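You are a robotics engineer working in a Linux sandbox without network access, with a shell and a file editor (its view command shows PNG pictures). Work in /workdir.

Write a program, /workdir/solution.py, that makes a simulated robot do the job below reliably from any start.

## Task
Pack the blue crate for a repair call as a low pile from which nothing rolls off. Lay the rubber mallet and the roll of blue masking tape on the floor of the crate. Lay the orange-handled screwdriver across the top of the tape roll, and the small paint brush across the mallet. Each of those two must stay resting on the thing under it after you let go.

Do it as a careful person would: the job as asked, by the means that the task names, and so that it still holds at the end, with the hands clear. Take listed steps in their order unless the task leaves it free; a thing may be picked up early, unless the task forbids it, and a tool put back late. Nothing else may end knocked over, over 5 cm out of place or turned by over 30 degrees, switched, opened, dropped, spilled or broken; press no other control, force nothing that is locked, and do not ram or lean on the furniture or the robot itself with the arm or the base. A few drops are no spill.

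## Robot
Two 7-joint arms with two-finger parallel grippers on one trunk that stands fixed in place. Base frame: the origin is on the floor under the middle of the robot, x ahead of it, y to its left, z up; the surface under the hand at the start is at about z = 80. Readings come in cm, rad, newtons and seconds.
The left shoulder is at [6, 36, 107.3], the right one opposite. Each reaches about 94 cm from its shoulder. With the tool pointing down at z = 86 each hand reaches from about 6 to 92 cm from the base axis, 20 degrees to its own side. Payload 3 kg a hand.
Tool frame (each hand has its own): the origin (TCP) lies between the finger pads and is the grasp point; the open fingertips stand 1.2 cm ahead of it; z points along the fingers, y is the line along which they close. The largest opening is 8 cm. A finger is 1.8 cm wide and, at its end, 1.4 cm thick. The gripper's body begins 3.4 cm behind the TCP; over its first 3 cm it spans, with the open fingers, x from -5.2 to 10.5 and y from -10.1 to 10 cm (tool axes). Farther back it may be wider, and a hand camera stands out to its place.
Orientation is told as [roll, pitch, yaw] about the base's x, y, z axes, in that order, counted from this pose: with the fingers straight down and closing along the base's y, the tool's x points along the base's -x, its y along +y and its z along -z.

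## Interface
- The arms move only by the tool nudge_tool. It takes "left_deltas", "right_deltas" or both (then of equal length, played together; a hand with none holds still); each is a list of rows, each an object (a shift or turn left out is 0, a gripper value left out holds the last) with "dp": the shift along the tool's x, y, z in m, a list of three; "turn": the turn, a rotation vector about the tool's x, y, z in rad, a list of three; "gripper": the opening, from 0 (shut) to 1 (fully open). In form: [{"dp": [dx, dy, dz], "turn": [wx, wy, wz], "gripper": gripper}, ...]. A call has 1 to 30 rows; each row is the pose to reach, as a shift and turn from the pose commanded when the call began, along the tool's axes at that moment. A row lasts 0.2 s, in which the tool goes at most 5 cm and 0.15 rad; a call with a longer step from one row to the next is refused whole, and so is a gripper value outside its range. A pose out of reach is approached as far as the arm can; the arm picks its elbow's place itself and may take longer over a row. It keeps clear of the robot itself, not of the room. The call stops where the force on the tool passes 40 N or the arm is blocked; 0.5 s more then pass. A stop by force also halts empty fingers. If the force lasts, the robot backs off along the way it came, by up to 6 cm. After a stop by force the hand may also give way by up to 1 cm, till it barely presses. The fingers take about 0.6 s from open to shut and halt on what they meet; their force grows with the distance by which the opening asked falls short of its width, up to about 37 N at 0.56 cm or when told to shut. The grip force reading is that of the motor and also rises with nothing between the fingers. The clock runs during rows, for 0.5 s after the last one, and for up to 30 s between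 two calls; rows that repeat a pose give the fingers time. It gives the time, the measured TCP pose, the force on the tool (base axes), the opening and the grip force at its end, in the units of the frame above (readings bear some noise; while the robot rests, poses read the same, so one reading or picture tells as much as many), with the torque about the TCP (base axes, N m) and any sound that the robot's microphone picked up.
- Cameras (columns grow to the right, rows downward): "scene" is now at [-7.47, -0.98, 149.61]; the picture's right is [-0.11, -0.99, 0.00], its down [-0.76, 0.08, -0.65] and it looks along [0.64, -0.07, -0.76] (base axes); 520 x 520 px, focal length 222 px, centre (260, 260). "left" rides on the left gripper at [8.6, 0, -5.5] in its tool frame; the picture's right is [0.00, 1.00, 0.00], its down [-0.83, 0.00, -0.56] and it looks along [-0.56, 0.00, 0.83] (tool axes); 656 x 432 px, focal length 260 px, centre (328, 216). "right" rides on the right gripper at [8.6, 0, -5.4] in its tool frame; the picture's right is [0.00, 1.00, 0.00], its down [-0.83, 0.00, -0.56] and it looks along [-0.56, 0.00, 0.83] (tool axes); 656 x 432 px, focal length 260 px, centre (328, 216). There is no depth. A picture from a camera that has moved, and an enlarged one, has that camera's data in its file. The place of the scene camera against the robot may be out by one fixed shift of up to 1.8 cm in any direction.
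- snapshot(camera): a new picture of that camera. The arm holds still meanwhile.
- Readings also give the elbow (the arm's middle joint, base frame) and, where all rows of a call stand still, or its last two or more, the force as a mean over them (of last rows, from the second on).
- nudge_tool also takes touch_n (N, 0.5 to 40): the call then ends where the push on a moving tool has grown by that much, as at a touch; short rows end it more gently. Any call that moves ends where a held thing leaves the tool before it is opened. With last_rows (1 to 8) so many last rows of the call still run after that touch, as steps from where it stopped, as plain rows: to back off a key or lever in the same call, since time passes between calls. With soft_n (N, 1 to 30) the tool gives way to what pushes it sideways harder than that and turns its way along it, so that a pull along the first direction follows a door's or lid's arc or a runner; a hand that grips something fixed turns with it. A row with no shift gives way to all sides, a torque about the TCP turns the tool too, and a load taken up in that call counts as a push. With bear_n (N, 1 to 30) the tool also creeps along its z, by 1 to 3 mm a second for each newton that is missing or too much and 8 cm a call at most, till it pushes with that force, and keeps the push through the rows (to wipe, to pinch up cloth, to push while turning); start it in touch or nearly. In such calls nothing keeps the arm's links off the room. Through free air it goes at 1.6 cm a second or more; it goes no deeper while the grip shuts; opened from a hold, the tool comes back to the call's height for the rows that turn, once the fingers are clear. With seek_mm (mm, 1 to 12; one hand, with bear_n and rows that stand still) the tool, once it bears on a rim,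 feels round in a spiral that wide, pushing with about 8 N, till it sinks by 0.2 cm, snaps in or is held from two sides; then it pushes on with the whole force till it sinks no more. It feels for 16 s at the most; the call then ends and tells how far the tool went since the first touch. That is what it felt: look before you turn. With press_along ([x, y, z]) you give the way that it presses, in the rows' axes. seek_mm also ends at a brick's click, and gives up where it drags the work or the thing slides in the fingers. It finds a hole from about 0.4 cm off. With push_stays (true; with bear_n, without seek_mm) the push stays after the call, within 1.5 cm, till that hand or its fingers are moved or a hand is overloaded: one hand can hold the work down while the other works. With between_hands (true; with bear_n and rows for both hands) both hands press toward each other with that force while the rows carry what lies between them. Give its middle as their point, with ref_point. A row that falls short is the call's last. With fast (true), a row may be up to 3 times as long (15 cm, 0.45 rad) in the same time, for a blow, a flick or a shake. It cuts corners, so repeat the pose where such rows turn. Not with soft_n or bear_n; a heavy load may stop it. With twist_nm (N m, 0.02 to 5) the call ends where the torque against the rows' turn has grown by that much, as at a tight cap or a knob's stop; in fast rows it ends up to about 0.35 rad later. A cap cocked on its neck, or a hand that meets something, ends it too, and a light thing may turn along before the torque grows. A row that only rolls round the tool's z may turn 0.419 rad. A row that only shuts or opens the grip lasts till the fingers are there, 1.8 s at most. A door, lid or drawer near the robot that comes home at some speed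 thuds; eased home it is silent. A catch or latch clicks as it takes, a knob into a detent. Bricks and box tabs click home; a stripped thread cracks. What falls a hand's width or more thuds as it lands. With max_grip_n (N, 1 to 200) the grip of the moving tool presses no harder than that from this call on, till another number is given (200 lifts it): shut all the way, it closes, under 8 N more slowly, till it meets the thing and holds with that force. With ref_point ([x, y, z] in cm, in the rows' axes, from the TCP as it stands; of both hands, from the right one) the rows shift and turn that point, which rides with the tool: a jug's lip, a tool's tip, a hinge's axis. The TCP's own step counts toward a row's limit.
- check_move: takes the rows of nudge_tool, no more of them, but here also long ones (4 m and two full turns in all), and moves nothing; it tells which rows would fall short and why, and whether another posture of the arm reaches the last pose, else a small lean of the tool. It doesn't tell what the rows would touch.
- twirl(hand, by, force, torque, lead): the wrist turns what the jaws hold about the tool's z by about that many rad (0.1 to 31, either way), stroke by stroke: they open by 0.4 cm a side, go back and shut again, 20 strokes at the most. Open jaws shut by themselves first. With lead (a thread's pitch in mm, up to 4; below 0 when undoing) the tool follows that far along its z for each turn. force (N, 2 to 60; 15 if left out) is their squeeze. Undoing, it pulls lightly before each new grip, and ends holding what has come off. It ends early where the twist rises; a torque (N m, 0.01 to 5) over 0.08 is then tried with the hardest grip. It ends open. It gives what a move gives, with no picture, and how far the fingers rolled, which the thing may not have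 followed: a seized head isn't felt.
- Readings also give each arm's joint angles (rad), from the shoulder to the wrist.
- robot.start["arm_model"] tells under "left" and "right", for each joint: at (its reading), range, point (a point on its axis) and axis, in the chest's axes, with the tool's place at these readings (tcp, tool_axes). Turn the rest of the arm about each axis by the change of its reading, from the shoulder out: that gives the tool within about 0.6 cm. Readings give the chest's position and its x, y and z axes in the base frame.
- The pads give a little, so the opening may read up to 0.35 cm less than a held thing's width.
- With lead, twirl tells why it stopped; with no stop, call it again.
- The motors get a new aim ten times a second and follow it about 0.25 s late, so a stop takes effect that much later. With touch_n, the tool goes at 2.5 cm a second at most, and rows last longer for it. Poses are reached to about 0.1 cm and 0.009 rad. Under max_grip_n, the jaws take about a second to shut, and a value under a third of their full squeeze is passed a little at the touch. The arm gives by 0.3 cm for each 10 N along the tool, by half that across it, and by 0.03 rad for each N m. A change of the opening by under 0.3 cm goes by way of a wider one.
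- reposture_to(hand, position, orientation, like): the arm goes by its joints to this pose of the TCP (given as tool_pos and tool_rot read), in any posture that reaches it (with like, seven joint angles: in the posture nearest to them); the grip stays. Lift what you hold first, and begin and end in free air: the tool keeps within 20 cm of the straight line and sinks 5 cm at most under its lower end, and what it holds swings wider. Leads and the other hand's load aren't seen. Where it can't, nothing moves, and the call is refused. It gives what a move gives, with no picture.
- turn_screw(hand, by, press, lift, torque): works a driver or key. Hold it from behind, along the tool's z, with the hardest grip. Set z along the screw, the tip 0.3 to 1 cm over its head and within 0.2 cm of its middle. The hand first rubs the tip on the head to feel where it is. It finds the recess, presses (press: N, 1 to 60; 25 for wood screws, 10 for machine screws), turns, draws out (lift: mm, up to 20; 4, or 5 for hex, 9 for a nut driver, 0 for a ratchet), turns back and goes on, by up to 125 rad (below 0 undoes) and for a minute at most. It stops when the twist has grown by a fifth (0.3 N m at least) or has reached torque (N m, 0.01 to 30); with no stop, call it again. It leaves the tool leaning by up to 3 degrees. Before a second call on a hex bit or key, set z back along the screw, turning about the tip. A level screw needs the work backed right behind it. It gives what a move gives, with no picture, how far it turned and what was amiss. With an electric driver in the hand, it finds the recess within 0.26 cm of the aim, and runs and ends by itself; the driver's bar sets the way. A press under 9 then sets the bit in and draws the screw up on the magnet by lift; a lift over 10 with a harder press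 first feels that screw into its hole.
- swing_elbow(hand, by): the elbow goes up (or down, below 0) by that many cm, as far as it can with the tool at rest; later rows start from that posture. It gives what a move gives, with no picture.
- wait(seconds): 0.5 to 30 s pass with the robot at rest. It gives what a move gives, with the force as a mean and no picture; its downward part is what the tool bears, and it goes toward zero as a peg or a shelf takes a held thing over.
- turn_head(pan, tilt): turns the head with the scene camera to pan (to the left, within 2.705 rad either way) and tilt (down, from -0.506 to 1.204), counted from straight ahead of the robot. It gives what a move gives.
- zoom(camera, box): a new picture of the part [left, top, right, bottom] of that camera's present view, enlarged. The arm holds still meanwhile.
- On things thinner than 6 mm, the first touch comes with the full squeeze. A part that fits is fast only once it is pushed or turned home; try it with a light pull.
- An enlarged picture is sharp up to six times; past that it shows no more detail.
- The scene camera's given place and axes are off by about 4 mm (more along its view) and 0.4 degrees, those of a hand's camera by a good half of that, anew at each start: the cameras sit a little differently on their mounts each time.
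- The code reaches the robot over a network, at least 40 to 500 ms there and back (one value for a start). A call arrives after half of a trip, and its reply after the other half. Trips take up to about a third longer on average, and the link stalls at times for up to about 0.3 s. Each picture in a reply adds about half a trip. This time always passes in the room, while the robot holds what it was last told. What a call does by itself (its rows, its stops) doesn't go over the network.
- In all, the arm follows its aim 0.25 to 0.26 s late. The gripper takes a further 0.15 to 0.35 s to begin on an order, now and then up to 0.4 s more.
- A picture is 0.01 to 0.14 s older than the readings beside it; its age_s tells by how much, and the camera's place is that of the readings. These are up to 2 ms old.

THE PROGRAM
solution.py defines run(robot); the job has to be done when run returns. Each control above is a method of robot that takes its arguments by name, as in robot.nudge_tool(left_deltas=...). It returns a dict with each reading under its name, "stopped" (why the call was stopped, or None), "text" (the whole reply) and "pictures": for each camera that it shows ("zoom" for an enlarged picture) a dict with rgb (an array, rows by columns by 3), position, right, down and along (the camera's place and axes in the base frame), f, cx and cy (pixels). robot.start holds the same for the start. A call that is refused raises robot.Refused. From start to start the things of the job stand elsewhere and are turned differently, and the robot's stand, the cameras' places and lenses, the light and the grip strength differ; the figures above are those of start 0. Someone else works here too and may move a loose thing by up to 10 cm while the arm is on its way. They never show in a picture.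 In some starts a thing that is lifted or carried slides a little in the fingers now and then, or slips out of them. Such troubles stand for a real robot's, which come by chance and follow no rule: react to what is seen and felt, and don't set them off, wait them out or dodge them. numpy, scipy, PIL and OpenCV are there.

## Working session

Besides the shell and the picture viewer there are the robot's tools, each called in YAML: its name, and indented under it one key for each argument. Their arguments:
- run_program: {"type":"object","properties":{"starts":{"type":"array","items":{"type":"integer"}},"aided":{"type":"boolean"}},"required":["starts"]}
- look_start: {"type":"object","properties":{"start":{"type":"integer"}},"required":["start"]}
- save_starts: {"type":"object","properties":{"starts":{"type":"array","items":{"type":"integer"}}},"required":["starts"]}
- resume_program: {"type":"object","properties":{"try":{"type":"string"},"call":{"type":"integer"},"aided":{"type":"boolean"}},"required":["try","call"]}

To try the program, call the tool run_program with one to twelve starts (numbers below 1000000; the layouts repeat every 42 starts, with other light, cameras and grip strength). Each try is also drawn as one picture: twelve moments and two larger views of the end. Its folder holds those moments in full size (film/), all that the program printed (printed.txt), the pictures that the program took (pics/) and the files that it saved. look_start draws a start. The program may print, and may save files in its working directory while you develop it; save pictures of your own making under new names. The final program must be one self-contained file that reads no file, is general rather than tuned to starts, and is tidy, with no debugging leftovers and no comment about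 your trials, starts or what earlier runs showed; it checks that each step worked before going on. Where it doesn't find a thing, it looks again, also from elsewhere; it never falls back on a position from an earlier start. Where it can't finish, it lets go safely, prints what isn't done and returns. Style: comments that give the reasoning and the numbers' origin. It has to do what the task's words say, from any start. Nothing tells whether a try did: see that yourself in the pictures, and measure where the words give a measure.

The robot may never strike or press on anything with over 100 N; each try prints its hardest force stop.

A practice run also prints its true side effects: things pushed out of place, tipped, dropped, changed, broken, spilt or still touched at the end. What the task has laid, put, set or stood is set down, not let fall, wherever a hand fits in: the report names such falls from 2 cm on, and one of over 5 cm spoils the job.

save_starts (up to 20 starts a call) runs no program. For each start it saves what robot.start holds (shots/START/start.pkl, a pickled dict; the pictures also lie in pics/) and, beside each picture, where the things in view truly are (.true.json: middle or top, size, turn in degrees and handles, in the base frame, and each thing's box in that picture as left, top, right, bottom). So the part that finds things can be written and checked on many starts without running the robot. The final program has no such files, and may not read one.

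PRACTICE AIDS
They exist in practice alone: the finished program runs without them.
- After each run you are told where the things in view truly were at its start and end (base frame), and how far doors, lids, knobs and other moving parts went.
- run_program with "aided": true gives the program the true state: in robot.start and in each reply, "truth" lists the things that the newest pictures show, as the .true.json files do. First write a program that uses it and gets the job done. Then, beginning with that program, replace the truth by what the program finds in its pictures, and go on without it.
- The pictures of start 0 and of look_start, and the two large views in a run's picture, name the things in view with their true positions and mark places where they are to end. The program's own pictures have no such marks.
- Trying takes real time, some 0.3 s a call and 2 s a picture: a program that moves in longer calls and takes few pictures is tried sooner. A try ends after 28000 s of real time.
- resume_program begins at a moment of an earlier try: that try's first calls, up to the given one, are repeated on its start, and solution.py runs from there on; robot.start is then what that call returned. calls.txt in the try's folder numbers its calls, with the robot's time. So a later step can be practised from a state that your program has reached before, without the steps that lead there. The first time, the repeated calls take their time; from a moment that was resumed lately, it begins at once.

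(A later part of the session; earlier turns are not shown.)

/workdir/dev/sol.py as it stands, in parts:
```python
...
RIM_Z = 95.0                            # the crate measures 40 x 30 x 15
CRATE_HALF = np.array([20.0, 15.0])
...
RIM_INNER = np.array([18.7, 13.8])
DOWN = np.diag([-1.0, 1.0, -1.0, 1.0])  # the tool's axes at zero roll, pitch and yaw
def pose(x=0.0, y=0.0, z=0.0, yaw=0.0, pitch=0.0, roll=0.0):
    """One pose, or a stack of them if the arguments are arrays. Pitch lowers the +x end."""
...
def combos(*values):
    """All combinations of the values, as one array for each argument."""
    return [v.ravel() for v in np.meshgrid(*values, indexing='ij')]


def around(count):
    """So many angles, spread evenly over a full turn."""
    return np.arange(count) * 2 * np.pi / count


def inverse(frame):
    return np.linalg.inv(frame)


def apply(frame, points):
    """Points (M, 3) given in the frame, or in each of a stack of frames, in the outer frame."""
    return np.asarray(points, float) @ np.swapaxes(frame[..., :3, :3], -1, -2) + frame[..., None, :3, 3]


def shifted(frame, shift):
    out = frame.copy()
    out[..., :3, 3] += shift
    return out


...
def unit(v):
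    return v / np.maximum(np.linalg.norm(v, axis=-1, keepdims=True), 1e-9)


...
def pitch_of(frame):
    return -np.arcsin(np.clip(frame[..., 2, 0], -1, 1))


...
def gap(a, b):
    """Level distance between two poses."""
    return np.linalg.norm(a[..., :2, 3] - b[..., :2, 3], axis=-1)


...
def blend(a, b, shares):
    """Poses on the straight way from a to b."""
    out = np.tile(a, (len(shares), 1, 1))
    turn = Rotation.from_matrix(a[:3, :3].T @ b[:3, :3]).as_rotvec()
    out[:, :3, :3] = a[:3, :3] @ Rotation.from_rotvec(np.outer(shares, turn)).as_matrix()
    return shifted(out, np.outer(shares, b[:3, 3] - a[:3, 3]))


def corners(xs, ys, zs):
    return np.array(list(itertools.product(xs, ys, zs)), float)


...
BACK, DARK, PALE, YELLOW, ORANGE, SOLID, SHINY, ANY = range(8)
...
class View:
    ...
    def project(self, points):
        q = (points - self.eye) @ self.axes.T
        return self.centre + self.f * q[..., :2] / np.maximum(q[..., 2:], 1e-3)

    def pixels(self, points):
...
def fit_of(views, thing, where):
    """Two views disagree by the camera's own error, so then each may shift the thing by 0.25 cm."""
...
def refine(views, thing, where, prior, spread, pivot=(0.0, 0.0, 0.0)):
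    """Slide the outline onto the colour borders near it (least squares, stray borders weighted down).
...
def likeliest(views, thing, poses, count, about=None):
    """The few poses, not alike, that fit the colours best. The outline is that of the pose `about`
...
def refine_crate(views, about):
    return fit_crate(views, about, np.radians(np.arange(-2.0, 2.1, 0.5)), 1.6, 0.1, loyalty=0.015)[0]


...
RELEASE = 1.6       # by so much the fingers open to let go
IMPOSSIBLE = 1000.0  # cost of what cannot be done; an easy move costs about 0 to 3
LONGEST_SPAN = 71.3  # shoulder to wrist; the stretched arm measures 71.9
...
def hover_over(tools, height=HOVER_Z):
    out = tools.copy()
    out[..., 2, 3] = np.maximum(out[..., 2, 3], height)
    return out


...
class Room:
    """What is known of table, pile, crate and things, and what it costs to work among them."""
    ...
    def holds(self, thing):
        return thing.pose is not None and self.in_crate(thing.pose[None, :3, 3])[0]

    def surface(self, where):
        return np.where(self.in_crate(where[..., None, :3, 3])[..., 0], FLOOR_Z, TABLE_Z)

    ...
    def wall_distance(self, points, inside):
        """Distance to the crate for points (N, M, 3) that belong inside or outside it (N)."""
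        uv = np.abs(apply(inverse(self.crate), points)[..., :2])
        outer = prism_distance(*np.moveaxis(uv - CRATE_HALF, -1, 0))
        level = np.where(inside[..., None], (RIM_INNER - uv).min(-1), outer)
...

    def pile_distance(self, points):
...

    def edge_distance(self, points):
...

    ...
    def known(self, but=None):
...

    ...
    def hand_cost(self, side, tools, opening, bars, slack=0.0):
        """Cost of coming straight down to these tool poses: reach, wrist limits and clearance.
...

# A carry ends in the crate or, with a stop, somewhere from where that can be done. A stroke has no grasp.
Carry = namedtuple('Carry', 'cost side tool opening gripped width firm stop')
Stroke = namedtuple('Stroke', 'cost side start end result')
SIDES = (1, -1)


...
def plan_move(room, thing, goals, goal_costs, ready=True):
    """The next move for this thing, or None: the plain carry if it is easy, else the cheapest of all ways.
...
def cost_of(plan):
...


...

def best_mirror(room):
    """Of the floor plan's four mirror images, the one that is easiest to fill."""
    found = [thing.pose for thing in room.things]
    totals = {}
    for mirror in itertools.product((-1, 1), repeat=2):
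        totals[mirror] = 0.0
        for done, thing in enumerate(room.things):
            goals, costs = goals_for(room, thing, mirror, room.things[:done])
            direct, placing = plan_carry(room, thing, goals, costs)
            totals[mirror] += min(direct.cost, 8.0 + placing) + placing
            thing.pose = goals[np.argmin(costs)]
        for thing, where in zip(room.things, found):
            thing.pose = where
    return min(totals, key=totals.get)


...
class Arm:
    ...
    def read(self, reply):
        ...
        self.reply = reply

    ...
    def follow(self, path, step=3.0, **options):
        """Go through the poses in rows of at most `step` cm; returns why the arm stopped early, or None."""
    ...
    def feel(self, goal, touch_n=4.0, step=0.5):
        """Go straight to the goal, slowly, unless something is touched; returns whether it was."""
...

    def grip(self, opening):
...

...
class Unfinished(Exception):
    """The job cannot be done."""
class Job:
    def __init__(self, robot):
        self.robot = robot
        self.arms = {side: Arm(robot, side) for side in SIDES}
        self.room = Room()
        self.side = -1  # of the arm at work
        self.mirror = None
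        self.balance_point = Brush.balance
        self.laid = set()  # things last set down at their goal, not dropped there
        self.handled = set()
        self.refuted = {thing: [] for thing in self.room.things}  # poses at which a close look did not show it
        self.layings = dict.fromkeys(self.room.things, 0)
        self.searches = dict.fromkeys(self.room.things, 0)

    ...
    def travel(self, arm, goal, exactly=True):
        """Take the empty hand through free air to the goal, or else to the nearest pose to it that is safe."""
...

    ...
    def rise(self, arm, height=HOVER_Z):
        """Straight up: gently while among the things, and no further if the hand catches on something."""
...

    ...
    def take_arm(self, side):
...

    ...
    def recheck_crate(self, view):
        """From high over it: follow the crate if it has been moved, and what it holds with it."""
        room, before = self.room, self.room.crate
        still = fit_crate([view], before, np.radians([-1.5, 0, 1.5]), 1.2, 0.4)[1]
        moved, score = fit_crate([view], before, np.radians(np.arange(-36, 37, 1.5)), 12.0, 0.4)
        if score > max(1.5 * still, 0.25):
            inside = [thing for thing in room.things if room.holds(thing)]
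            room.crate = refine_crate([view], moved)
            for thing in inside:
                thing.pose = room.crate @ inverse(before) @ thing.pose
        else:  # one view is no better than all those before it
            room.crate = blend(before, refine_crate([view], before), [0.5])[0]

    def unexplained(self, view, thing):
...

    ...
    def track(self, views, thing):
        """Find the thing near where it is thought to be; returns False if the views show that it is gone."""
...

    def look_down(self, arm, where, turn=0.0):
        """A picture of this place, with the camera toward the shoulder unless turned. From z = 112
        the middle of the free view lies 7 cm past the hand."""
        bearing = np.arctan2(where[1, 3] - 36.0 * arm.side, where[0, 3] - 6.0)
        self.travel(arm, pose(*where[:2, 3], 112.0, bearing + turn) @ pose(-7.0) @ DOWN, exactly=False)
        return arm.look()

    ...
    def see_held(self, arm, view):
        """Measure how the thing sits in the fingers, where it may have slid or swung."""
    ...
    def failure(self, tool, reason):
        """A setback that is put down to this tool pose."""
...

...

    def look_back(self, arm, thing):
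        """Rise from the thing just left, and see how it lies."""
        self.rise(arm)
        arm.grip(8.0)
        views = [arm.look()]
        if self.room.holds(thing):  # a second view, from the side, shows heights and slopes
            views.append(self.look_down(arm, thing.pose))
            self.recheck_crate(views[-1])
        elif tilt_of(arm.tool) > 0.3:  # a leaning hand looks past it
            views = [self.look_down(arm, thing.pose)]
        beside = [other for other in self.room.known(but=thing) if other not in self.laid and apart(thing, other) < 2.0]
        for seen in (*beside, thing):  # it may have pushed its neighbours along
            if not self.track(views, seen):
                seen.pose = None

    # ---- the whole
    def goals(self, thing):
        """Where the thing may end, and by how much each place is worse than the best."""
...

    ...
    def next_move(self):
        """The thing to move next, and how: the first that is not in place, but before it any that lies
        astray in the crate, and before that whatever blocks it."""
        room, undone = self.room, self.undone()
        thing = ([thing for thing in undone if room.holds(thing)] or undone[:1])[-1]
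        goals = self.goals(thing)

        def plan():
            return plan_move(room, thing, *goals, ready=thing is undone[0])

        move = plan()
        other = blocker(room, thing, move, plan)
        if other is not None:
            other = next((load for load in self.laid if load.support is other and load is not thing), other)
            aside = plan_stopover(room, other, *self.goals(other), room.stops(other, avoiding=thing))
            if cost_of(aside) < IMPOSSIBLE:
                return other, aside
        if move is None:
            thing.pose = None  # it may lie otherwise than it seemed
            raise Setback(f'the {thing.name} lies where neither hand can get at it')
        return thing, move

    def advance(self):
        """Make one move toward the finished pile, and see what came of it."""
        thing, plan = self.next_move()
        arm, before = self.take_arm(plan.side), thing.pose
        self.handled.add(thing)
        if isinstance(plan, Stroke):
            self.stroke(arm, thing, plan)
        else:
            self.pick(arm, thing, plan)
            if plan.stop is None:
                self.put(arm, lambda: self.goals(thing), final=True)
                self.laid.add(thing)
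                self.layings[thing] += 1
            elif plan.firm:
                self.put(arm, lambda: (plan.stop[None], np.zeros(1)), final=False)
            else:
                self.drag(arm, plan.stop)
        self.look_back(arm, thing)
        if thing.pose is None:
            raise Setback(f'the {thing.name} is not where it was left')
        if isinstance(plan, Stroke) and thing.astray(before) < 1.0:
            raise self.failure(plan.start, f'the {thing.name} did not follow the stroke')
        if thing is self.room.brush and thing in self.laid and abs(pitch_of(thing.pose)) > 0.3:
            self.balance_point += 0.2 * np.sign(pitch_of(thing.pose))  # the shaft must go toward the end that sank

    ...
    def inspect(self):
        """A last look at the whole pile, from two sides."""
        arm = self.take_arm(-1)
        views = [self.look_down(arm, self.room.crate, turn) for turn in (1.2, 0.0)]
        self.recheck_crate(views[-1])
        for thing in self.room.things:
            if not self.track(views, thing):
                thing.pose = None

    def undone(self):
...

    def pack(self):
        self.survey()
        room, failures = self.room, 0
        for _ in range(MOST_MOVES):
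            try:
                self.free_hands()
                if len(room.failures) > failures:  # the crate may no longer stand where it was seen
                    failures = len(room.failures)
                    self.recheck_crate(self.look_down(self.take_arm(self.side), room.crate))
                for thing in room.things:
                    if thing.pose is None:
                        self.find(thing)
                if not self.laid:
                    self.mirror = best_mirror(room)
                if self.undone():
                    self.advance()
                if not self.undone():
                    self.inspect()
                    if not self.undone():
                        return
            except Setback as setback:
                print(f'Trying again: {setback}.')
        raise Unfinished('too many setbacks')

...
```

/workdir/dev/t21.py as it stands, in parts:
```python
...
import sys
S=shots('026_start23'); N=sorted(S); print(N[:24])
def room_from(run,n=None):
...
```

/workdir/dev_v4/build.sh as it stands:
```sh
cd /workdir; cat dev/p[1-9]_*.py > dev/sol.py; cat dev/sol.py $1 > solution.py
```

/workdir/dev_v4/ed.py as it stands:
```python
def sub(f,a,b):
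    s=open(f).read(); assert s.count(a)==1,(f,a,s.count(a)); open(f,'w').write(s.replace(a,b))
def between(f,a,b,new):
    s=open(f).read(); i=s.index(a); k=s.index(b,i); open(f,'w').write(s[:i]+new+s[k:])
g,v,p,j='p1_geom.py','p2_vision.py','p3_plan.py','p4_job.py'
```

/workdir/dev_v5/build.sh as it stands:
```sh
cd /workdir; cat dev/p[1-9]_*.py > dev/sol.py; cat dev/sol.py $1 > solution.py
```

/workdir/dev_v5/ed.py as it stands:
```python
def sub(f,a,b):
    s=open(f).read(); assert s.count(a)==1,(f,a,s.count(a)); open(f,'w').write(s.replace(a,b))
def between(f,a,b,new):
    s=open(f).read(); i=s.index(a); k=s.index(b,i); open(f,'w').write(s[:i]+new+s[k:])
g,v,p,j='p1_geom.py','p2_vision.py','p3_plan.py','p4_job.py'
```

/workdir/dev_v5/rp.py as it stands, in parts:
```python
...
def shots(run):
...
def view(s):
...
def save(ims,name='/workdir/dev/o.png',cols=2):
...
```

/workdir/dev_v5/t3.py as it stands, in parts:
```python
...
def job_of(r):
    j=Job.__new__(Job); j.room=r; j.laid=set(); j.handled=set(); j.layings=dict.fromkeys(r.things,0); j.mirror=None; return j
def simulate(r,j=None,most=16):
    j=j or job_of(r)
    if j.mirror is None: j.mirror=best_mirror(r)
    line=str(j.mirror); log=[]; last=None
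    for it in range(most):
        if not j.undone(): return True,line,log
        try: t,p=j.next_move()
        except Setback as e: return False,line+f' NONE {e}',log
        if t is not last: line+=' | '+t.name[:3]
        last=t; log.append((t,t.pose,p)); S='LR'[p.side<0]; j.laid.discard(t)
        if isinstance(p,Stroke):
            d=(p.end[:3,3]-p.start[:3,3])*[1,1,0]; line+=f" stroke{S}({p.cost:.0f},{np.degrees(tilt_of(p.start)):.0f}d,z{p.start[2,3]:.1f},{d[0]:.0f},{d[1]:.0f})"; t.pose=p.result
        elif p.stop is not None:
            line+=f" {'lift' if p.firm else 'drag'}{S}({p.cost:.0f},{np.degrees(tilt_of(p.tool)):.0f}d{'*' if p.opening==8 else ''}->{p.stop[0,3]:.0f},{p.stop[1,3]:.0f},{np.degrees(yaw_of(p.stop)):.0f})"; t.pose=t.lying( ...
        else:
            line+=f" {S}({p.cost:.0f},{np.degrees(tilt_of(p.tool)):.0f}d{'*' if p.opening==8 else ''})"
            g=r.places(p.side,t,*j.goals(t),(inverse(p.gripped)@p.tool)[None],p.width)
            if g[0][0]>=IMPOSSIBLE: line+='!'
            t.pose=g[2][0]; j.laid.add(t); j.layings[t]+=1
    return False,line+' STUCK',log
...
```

View /workdir/dev/o.png

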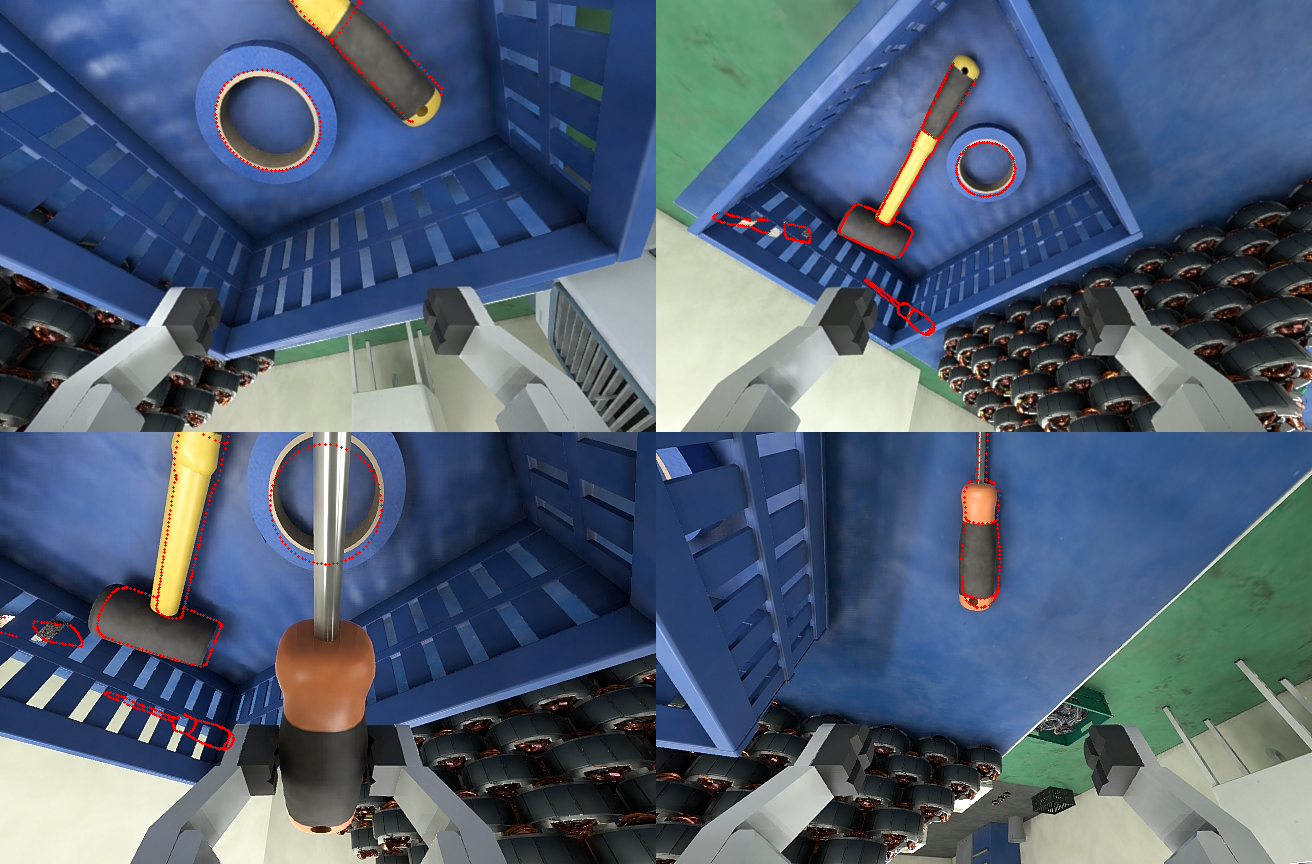

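```bash
cd /workdir/dev; cat > t22.py <<'EOF'
from rp import *
import sys,re
def trial(run,n,verbose=False):
    s=SS[run][n]; j=Job.__new__(Job); j.room=r=Room(); r.crate=s['crate']; j.handled=set()
    for t in r.things: t.pose=s['est'][t.name]
    held={t.name:t for t in r.things}[s['thing']]; sup=held.support
    held.pose=s['tool']@inverse(s['held'])
    v=j.unexplained(view(s)[0],sup); b=sup.pose; sp=(0.5,0.5,0.05,0.01,0.01,0.03)
    f0=refine([v],sup,b,b,sp)
    x,y=combos(*[np.arange(-1.2,1.3,0.3)]*2)
    g=likeliest([v],sup,shifted(np.tile(b,(len(x),1,1)),np.c_[x,y,0*x]),1,b)[0]
    f1=refine([v],sup,g,b,sp)
    T=s['truth'].get(sup.name)
    def e(f):
        if not T: return ''
        d=f.pose[:2,3]-T['centre'][:2]; a=np.radians(T['yaw'])
        return f'e{np.hypot(*d):.2f}' if sup.name=='tape' else f'l{-d[0]*np.sin(a)+d[1]*np.cos(a):.2f}'
    if f0.quality<0.6 or gap(f0.pose,f1.pose)>0.15: print(run,n,sup.name,f'old q{f0.quality:.2f}/{f0.share:.2f} d{gap(f0.pose,b):.2f} {e(f0)} | new q{f1.quality:.2f}/{f1.share:.2f} d{gap(f1.pose,b):.2f} {e(f1)}')
    return 1
SS={}; tot=0
for d in sorted(glob.glob('/workdir/runs/02[046]_*'))+sorted(glob.glob('/workdir/runs/016_*')):
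    run=d.split('/')[-1]
    try: SS[run]=shots(run)
    except Exception as e: continue
    ns={int(m) for m in re.findall(r'\[(\d+) \d+s\] (?: below|SETBACK the \w+ is not where it was laid)',open(d+'/log.txt').read())}
    for n in sorted(ns):
        if n in SS[run] and SS[run][n]['thing']: tot+=trial(run,n)
print(tot)
EOF
PYTHONPATH=.:$PYTHONPATH python t22.py
```

```text
020_start6 189 tape old q0.53/0.43 d0.00 e0.10 | new q0.53/0.43 d0.00 e0.10
026_start20 300 mallet old q0.45/0.56 d0.10  | new q0.45/0.56 d0.10 
86
```

```bash
cd /workdir/dev; cat > t23.py <<'EOF'
from rp import *
S=shots('026_start25'); s=S[83]
j=Job.__new__(Job); j.room=r=Room(); r.crate=s['crate']; j.handled=set()
for t in r.things: t.pose=s['est'][t.name]
class A: pass
a=A(); a.tool=s['tool']; a.held=s['held']; a.thing=r.screwdriver
v=view(s)[0]; j.see_held(a,v); print(fit_of([v],r.screwdriver,r.screwdriver.pose)[1:])
u=j.unexplained(v,r.tape); b=r.tape.pose; sp=(0.5,0.5,0.05,0.01,0.01,0.03)
f=refine([u],r.tape,b,b,sp); print(f[1:],f.pose[:3,3],b[:3,3],fit_of([u],r.tape,b)[1:])
x,y=combos(*[np.arange(-1.2,1.3,0.3)]*2)
g=likeliest([u],r.tape,shifted(np.tile(b,(len(x),1,1)),np.c_[x,y,0*x]),1,b)[0]
f=refine([u],r.tape,g,b,sp); print(f[1:],f.pose[:3,3],g[:3,3])
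EOF
PYTHONPATH=.:$PYTHONPATH python t23.py; grep -c "" ../runs/026_start25/log.txt; grep " below" ../runs/026_start25/log.txt | head -3
```

```text
(np.float64(0.7941776554989034), np.float64(0.5482278997229906))
(np.float64(0.19301064632549947), np.float64(0.5439189189148922)) [70.43587874 -7.49907206 81.82235693] [70.43587071 -7.49907231 81.82235692] (np.float64(0.19301064632549947), np.float64(0.5439189189148922))
(np.float64(0.19301064632549947), np.float64(0.5439189189148922)) [70.43587874 -7.49907206 81.82235693] [69.83587071 -7.19907231 81.82235692]
101
[116 257s]  below tape (69.98,-7.18,81.89 y-110.2 p1.1 r0.3) 
[119 264s]  below tape (69.98,-7.13,81.89 y-110.1 p1.0 r0.2) 
[142 310s]  below mallet (64.86,-16.39,82.57 y-69.0 p-2.0 r-0.2) 
```

```bash
cd /workdir/dev; cat >> t23.py <<'EOF'
print('masked share of solid pixels',1-(u.open*(v.classes[SOLID]>.5)).sum()/(v.open*(v.classes[SOLID]>.5)).sum())
print(np.abs(v.project(apply(r.screwdriver.pose,r.screwdriver.pieces[3][1]))).max())
EOF
PYTHONPATH=.:$PYTHONPATH python t23.py | tail -2; cat > /tmp/e.py <<'EOF'
from ed import *
sub(v,"np.maximum(q[..., 2:], 1e-3)\n","np.maximum(q[..., 2:], 1.0)  # a held tip may be behind the lens\n")
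EOF
PYTHONPATH=.:$PYTHONPATH python /tmp/e.py; bash build.sh dev/hook.py; PYTHONPATH=.:$PYTHONPATH python t23.py
```

```text
masked share of solid pixels 0.43932647
2009327.7679973438
(np.float64(0.7941776554989034), np.float64(0.5482278997229906))
(np.float64(0.9938878094828792), np.float64(0.4999999999900026)) [69.94989589 -7.14462882 81.82371394] [70.43587071 -7.49907231 81.82235692] (np.float64(0.24290173143776553), np.float64(0.6959459459462236))
(np.float64(0.9938878094828792), np.float64(0.4999999999900026)) [69.94989582 -7.14462878 81.82371394] [69.83587071 -6.89907231 81.82235692]
masked share of solid pixels 0.43015945
1794.0432679973437
```

run_program:
  starts: [26,27,28,29,30,31]

```text
start 26: the program ran to its end; ended at 460 s after 189 calls; force stops 0; side effects: none; picture: runs/027_start26/film.png
truly, at the start (base frame, cm): rubber mallet middle [71.4, 25.0, 82.9], turned -180.0 degrees; blue crate top [69.0, -5.4, 80.6], turned -99.0 degrees; masking tape middle [59.6, 38.7, 81.2], turned 106.0 degrees; cross screwdriver middle [84.1, -41.8, 81.5], turned -177.0 degrees; paint brush middle [66.7, -32.9, 80.6], turned 2.0 degrees; blue crate middle [69.0, -5.4, 87.5], turned -99.0 degrees
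truly, at the end (base frame, cm): rubber mallet middle [73.1, -6.2, 83.5], turned -119.0 degrees; blue crate top [69.0, -5.4, 80.6], turned -99.0 degrees; masking tape middle [67.7, 3.0, 81.8], turned 81.0 degrees; cross screwdriver middle [65.2, 1.1, 84.1], turned -142.0 degrees; paint brush middle [70.9, -8.9, 84.2], turned -29.0 degrees
Trying again: the tape lies elsewhere now.
Trying again: the tape slipped out of the fingers.
Trying again: the tape slipped out of the fingers.
Trying again: the left hand caught on something as it rose.
Packed: mallet and tape on the floor of the crate, screwdriver on the tape, brush on the mallet.

start 27: the program ran to its end; ended at 304 s after 143 calls; force stops 0; side effects: none; picture: runs/027_start27/film.png
truly, at the start (base frame, cm): rubber mallet middle [65.6, 20.0, 82.9], turned -180.0 degrees; blue crate top [68.2, -8.7, 80.6], turned 98.0 degrees; masking tape middle [69.3, 33.4, 81.2], turned -170.0 degrees; cross screwdriver middle [79.6, -45.0, 81.5], turned -47.0 degrees; paint brush middle [56.1, -38.9, 80.6], turned -180.0 degrees; blue crate middle [68.2, -8.7, 87.5], turned 98.0 degrees; wound stator middle [104.3, 15.4, 97.2], turned -180.0 degrees; wound stator middle [104.4, 11.0, 100.9], turned 88.0 degrees; wound stator middle [104.4, 19.8, 93.5], turned 180.0 degrees; wound stator middle [104.5, 6.6, 104.6], turned 91.0 degrees; wound stator middle [104.3, 6.6, 97.2], turned 91.0 degrees; wound stator middle [104.5, 11.0, 93.5], turned 88.0 degrees; wound stator middle [104.4, 24.2, 89.8], turned 90.0 degrees; wound stator middle [104.5, 2.2, 108.3], turned 179.0 degrees
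truly, at the end (base frame, cm): rubber mallet middle [64.3, -9.5, 83.5], turned -61.0 degrees; blue crate top [68.2, -8.7, 80.6], turned 98.0 degrees; masking tape middle [69.5, -0.9, 81.8], turned -173.0 degrees; cross screwdriver middle [71.4, -3.3, 84.1], turned -52.0 degrees; paint brush middle [66.8, -13.9, 84.4], turned -151.0 degrees
Trying again: the mallet lies elsewhere now.
Packed: mallet and tape on the floor of the crate, screwdriver on the tape, brush on the mallet.

start 28: the program ran to its end; ended at 430 s after 204 calls; force stops 0; side effects: none; picture: runs/027_start28/film.png
truly, at the start (base frame, cm): rubber mallet middle [82.8, 20.0, 82.9], turned -180.0 degrees; blue crate top [62.8, -8.2, 80.6], turned -85.0 degrees; masking tape middle [82.8, 32.0, 81.2], turned 90.0 degrees; cross screwdriver middle [88.1, -41.6, 81.5], turned -166.0 degrees; paint brush middle [66.0, -44.2, 80.6], turned -61.0 degrees; blue crate middle [62.8, -8.2, 87.5], turned -85.0 degrees; wound stator middle [104.4, 11.0, 100.9], turned 88.0 degrees; wound stator middle [104.3, 15.4, 97.2], turned -180.0 degrees; wound stator middle [104.5, 6.6, 104.6], turned 91.0 degrees; wound stator middle [104.4, 19.8, 93.5], turned 180.0 degrees; wound stator middle [104.3, 6.6, 97.2], turned 91.0 degrees; wound stator middle [104.5, 11.0, 93.5], turned 88.0 degrees; wound stator middle [104.5, 2.2, 108.3], turned 179.0 degrees; wound stator middle [104.3, 15.4, 89.8], turned 90.0 degrees; wound stator middle [104.4, 2.2, 100.9], turned 89.0 degrees; wound stator middle [104.4, 24.2, 89.8], turned 90.0 degrees
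truly, at the end (base frame, cm): rubber mallet middle [58.6, -9.3, 83.5], turned -64.0 degrees; blue crate top [62.8, -8.2, 80.6], turned -85.0 degrees; masking tape middle [64.1, -0.3, 81.8], turned 99.0 degrees; cross screwdriver middle [65.9, -3.2, 83.7], turned -57.0 degrees; paint brush middle [59.3, -12.5, 84.1], turned 26.0 degrees
Trying again: the mallet slipped out of the fingers.
Trying again: the screwdriver slipped out of the fingers.
Trying again: the screwdriver lies elsewhere now.
Packed: mallet and tape on the floor of the crate, screwdriver on the tape, brush on the mallet.

start 29: the program ran to its end; ended at 328 s after 157 calls; force stops 0; side effects: none; picture: runs/027_start29/film.png
truly, at the start (base frame, cm): rubber mallet middle [71.0, 11.8, 82.9], turned -180.0 degrees; blue crate top [73.4, -14.9, 80.6], turned -4.0 degrees; masking tape middle [73.6, 26.1, 81.2], turned -1.0 degrees; cross screwdriver middle [80.3, -43.6, 81.5], turned 174.0 degrees; paint brush middle [60.7, -49.7, 80.6], turned 91.0 degrees; blue crate middle [73.4, -14.9, 87.5], turned -4.0 degrees
truly, at the end (base frame, cm): rubber mallet middle [73.6, -10.4, 83.5], turned -26.0 degrees; blue crate top [73.4, -14.9, 80.6], turned -4.0 degrees; masking tape middle [65.5, -16.4, 81.8], turned 5.0 degrees; cross screwdriver middle [63.3, -13.7, 84.0], turned 128.0 degrees; paint brush middle [77.7, -12.4, 84.4], turned 66.0 degrees
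Trying again: the tape lies elsewhere now.
Packed: mallet and tape on the floor of the crate, screwdriver on the tape, brush on the mallet.

start 30: the program ran to its end; ended at 252 s after 127 calls; force stops 0; side effects: none; picture: runs/027_start30/film.png
truly, at the start (base frame, cm): rubber mallet middle [71.0, 13.5, 82.9], turned -180.0 degrees; blue crate top [77.0, -20.3, 80.6], turned 3.0 degrees; masking tape middle [62.6, 28.8, 81.2], turned -33.0 degrees; cross screwdriver middle [82.0, -51.5, 81.5], turned -180.0 degrees; paint brush middle [75.7, -45.2, 80.6], turned 174.0 degrees; blue crate middle [77.0, -20.3, 87.5], turned 3.0 degrees
truly, at the end (base frame, cm): rubber mallet middle [76.7, -16.2, 83.5], turned -156.0 degrees; blue crate top [77.0, -20.3, 80.6], turned 3.0 degrees; masking tape middle [85.1, -22.2, 81.8], turned -104.0 degrees; cross screwdriver middle [82.8, -24.2, 84.1], turned -142.0 degrees; paint brush middle [74.1, -17.7, 84.3], turned 115.0 degrees
Trying again: the mallet lies elsewhere now.
Packed: mallet and tape on the floor of the crate, screwdriver on the tape, brush on the mallet.

start 31: the program ran to its end; ended at 312 s after 136 calls; force stops 0; side effects: none; picture: runs/027_start31/film.png
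truly, at the start (base frame, cm): rubber mallet middle [76.0, 20.7, 82.9], turned -180.0 degrees; blue crate top [68.3, -13.5, 80.6], turned 174.0 degrees; masking tape middle [61.5, 36.6, 81.2], turned -35.0 degrees; cross screwdriver middle [83.4, -41.5, 81.5], turned -144.0 degrees; paint brush middle [59.4, -39.6, 80.6], turned 155.0 degrees; blue crate middle [68.3, -13.5, 87.5], turned 174.0 degrees
truly, at the end (base frame, cm): rubber mallet middle [68.5, -9.6, 83.5], turned -27.0 degrees; blue crate top [68.3, -13.5, 80.6], turned 174.0 degrees; masking tape middle [59.7, -15.2, 81.8], turned 24.0 degrees; cross screwdriver middle [62.2, -17.1, 84.1], turned -39.0 degrees; paint brush middle [71.5, -10.8, 84.3], turned -115.0 degrees
Trying again: the screwdriver lies elsewhere now.
Trying again: the screwdriver lies elsewhere now.
Packed: mallet and tape on the floor of the crate, screwdriver on the tape, brush on the mallet.
```

```bash
cd /workdir/dev; cat > t24.py <<'EOF'
from rp import *
import sys
# last picture of each run, cropped round the crate
ims=[]
for run in sys.argv[1:]:
    S=shots(run); N=sorted(S); s=S[N[-2]]; v,rgb=view(s)
    c=v.project(s['crate'][None,:3,3])[0].astype(int); x0=int(np.clip(c[0]-165,0,656-330)); y0=int(np.clip(c[1]-135,0,432-270))
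    im=cv2.resize(np.ascontiguousarray(rgb[y0:y0+270,x0:x0+330]),None,fx=1.45,fy=1.45,interpolation=cv2.INTER_CUBIC)
    e=s['est']; cv2.putText(im,f"{run[4:]} b{np.degrees(pitch_of(e['brush'])):.0f} s{np.degrees(pitch_of(e['screwdriver'])):.0f}",(5,20),0,.7,(255,255,0),2); ims.append(im)
save(ims,cols=4 if len(ims)>6 else 3)
EOF
PYTHONPATH=.:$PYTHONPATH python t24.py 026_start2{0,1,2,4,5} 027_start{26,27,28,29,30,31}
```

```text
(no output)
```

View /workdir/dev/o.png

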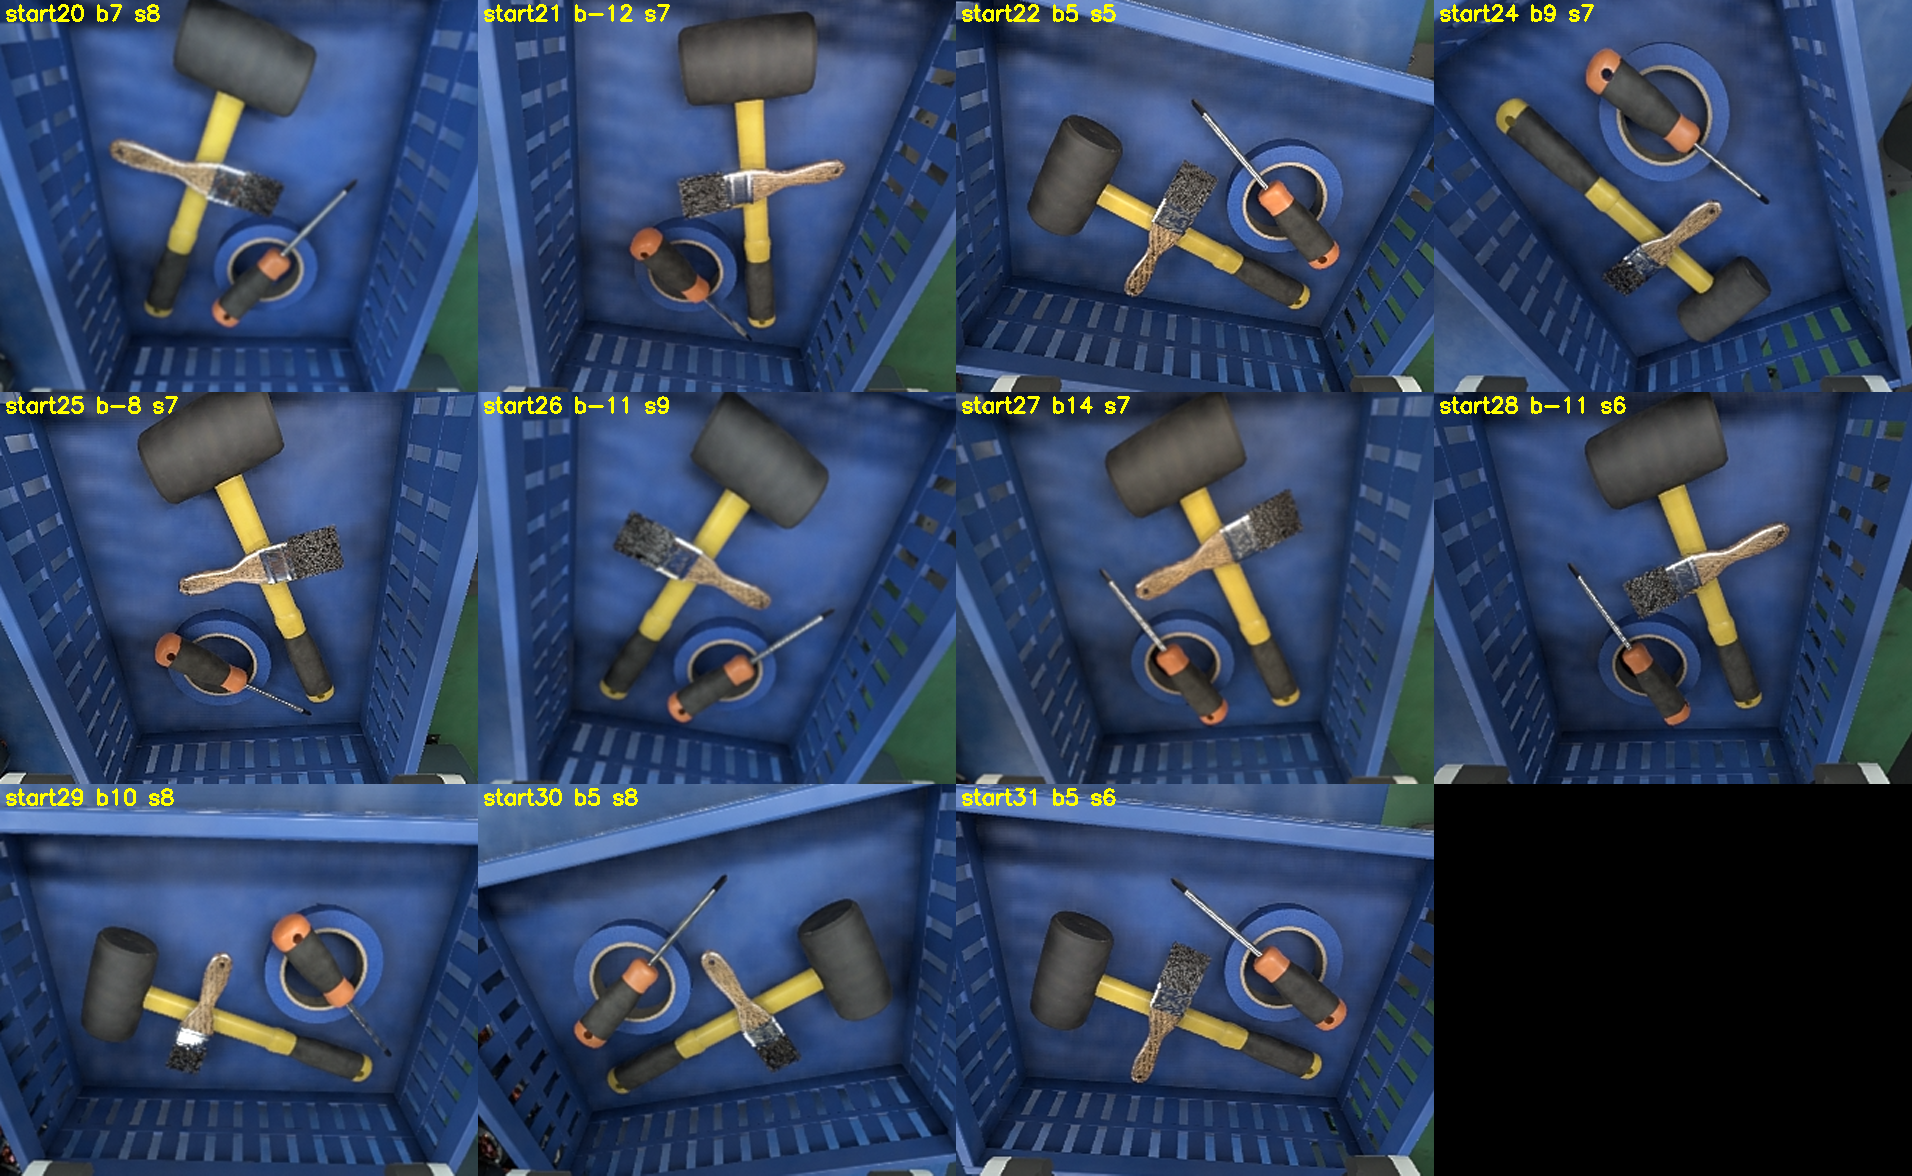

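```bash
cd /workdir; cp -r dev dev_v6; cd dev; cat > /tmp/e.py <<'EOF'
from ed import *
sub(p,"""    def surface(self, where):
""","""    def move_crate(self, where):
        for thing in filter(self.holds, self.things):
            thing.pose = where @ inverse(self.crate) @ thing.pose
        self.crate = where

    def surface(self, where):
""")
sub(j,"""            inside = [thing for thing in room.things if room.holds(thing)]
            room.crate = refine_crate([view], moved)
            for thing in inside:
                thing.pose = room.crate @ inverse(before) @ thing.pose
""","""            room.move_crate(refine_crate([view], moved))
""")
sub(p,"""# A carry ends in the crate or, with a stop, somewhere from where that can be done. A stroke has no grasp.
""","""# A carry ends in the crate or, with a stop, somewhere from where that can be done. A stroke moves
# a thing without a grasp, and a haul moves the crate.
""")
sub(p,"""SIDES = (1, -1)
""","""Haul = namedtuple('Haul', 'cost side start shift')
SIDES = (1, -1)
""")
sub(p,"""def best_mirror(room):""",'''def plan_haul(room, shift):
    """How to slide the crate by this shift, or None if it would meet something or hang far over an edge.

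    The shut fingertips hook inside the wall that goes first, in line with the middle, so it trails straight.
    """
    end = shifted(room.crate, shift)
    to_edge = room.edge_distance(np.array([room.crate, end])[:, :3, 3])
    to_pile = room.pile_distance(apply(end, corners(*np.outer(CRATE_HALF, (-1, 1)), (0,))))
    if to_edge[1] < min(to_edge[0] - 1.0, 12.0) or to_pile.min() < 1.5:
        return None
    for thing in itertools.filterfalse(room.holds, room.known()):
        way = blend(thing.pose, shifted(thing.pose, -shift), np.linspace(0, 1, 12))  # as the crate sees it
        free = (room.wall_distance(apply(way, thing.balls), np.array(False)) - thing.radii).min(1)
        if free.min() < min(1.0, free[0] - 0.2):
            return None
    along = np.abs(unit(shift) @ room.crate[:3, :2])
    hook = room.crate[:3, 3] + unit(shift) / (along / (RIM_INNER - HOOK_GAP)).max()
    hands = pose(*hook[:2], RIM_Z - 1.0, around(24)) @ DOWN
    costs = {side: sum(room.hand_cost(side, hover_over(shifted(hands, share * shift)), 0.0, []) for share in (0, 1))
             for side in SIDES}
    return min((Haul(cost.min(), side, hands[cost.argmin()], shift) for side, cost in costs.items()), key=cost_of)


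def plan_making_room(room, thing, plan, replan):
    """A haul that can be undone again, if the thing would be much easier to get at after it."""
    crate, best, least = room.crate, None, cost_of(plan) - 15.0
    if cost_of(plan) < 20.0 or room.holds(thing):
        return None
    for length, bearing in itertools.product((10.0, 17.0, 24.0), around(12)):
        shift = length * np.array([np.cos(bearing), np.sin(bearing), 0.0])
        haul = plan_haul(room, shift)
        cost = cost_of(haul) + 0.2 * length
        if cost < min(least, 20.0):
            room.move_crate(shifted(crate, shift))
            cost += cost_of(plan_haul(room, -shift)) + cost_of(replan())
            room.move_crate(crate)
            if cost < least:
                best, least = haul, cost
    return best


def best_mirror(room):''')
sub(p,"""IMPOSSIBLE = 1000.0""","""HOOK_GAP = 2.6      # from the crate's wall to the TCP: half the shut fingers and 1.2 cm to spare
IMPOSSIBLE = 1000.0""")
sub(j,"""        goals = self.goals(thing)

        def plan():
            return plan_move(room, thing, *goals, ready=thing is undone[0])
""","""
        def plan():
            return plan_move(room, thing, *self.goals(thing), ready=thing is undone[0])
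""")
sub(j,"""                return other, aside
        if move is None:
""","""                return other, aside
        move = plan_making_room(room, thing, move, plan) or move
        if move is None:
""")
sub(j,"""        self.handled.add(thing)
        if isinstance(plan, Stroke):
""","""        if isinstance(plan, Haul):
            self.home = self.home or (self.room.crate, thing)
            self.haul(arm, plan)
            return
        self.handled.add(thing)
        if isinstance(plan, Stroke):
""")
sub(j,"""    def look_back(self, arm, thing):""",'''    def haul(self, arm, plan):
        """Slide the crate, slowly and with less force than would tip it, and see where it has got to."""
        room = self.room
        self.travel(arm, hover_over(plan.start))
        arm.grip(0.0)
        if arm.feel(plan.start):
            raise self.failure(plan.start, 'the fingertips touched the rim')
        slack = 1.2 * unit(plan.shift)
        arm.feel(shifted(plan.start, plan.shift + slack), 25.0)
        room.move_crate(shifted(room.crate, ((arm.tool - plan.start)[:3, 3] - slack) * [1, 1, 0]))
        arm.follow([shifted(arm.tool, -slack)])
        self.rise(arm)
        arm.grip(8.0)
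        view = self.look_down(arm, room.crate)
        self.recheck_crate(view)
        self.recheck(filter(room.holds, room.things), [view])

    def haul_home(self):
        """Pull the crate back to where it stood, until it is within 2 cm."""
        shift = (self.home[0] - self.room.crate)[:3, 3]
        if np.linalg.norm(shift) < 2.0:
            self.home = None
            return
        plan = plan_haul(self.room, shift)
        if cost_of(plan) >= IMPOSSIBLE:
            raise Unfinished('the crate cannot be pulled back to its place')
        self.haul(self.take_arm(plan.side), plan)

    def look_back(self, arm, thing):''')
sub(j,"""        for seen in (*beside, thing):  # it may have pushed its neighbours along
            if not self.track(views, seen):
                seen.pose = None
""","""        self.recheck((*beside, thing), views)  # it may have pushed its neighbours along
""")
sub(j,"""        for thing in self.room.things:
            if not self.track(views, thing):
                thing.pose = None
""","""        self.recheck(self.room.things, views)
""")
sub(j,"""    def look_down(self, arm, where, turn=0.0):""","""    def recheck(self, things, views):
        for thing in things:
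            if not self.track(views, thing):
                thing.pose = None

    def look_down(self, arm, where, turn=0.0):""")
sub(j,"""        self.mirror = None
        self.balance_point""","""        self.mirror = None
        self.home = None  # while the crate is moved aside: where it stood, and for which thing's sake
        self.balance_point""")
sub(j,"""                if self.undone():
                    self.advance()
                if not self.undone():
""","""                if self.home and room.holds(self.home[1]):
                    self.haul_home()
                elif self.undone():
                    self.advance()
                if not self.undone() and not self.home:
""")
EOF
PYTHONPATH=.:$PYTHONPATH python /tmp/e.py; bash build.sh dev/hook.py; cat > t25.py <<'EOF'
# planner on layouts 20.. from the surveys of their runs
from rp import *
import sys,time,t3
from t21 import room_from
def one(run):
    t0=time.time(); S=shots(run); r=room_from(run,sorted(S)[3]); ok,line,_=t3.simulate(r); return f'{run} {line} {time.time()-t0:.1f}'
if __name__=='__main__':
    from multiprocessing import Pool
    for l in Pool(2).imap(one,sys.argv[1:]): print(l,flush=True)
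EOF
sed -i "s/^S=shots('026_start23'); N=sorted(S); print(N\[:24\])$//" t21.py
python - <<'EOF'
s=open('t3.py').read()
s=s.replace("j.mirror=None; return j","j.mirror=None; j.home=None; return j")
s=s.replace("        if not j.undone(): return True","""        if j.home and r.holds(j.home[1]):
            h=plan_haul(r,(j.home[0]-r.crate)[:3,3]); line+=f' home({cost_of(h):.0f})'; r.move_crate(j.home[0]); j.home=None
        if not j.undone(): return True""")
s=s.replace("        if isinstance(p,Stroke):","""        if isinstance(p,Haul):
            j.home=j.home or (r.crate,t); r.move_crate(shifted(r.crate,p.shift)); line+=f' haul{S}({p.cost:.0f},{p.shift[0]:.0f},{p.shift[1]:.0f})'
        elif isinstance(p,Stroke):""")
open('t3.py','w').write(s)
EOF
OMP_NUM_THREADS=1 PYTHONPATH=.:$PYTHONPATH python t25.py 026_start2{3,0,1,4} | cut -c1-300;  OMP_NUM_THREADS=1 PYTHONPATH=.:$PYTHONPATH python t3.py 5 6 13 | cut -c1-300
```

```text
026_start23 (1, 1) | mal L(1,3d) | tap L(0,0d) | scr haulL(0,0,24) strokeR(20,41d,z84.4,-3,-2) strokeR(12,34d,z81.9,-5,-7) liftR(6,14d->72,-10,38) L(1,8d) home(0) | bru R(5,6d*) 17.0
026_start20 (1, 1) | mal L(4,18d) | tap L(1,0d) | scr strokeR(13,28d,z81.9,-8,1) dragR(8,7d->78,-44,-123) R(0,5d) | bru R(0,1d) 4.7
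026_start21 (1, -1) | mal L(5,30d) | tap L(0,2d) | scr strokeR(18,48d,z81.9,-5,-2) dragR(16,28d->84,-43,-154) R(3,14d) | bru R(1,0d) 5.6
026_start24 (-1, 1) | mal dragL(11,4d*->66,43,179) L(2,0d) | tap L(0,1d) | scr dragR(10,14d->78,-25,-156) R(1,0d) | bru R(0,6d) 3.2
5 (-1, 1) | mal L(3,14d) | tap L(1,7d) | scr strokeR(19,28d,z84.4,-4,-2) R(3,9d) | bru R(1,7d) 6.7
6 (-1, -1) | mal L(4,25d) | tap L(0,0d) | bru liftR(2,7d->75,-44,126) | scr strokeR(25,48d,z84.7,-3,1) strokeR(17,48d,z81.9,-8,2) R(3,14d) | bru R(2,7d) 17.7
13 (1, -1) | mal L(1,7d) | tap L(1,7d) | scr strokeR(24,41d,z84.9,-4,-1) strokeR(16,28d,z84.7,-4,-1) R(4,11d) | bru R(1,0d) 18.3
```

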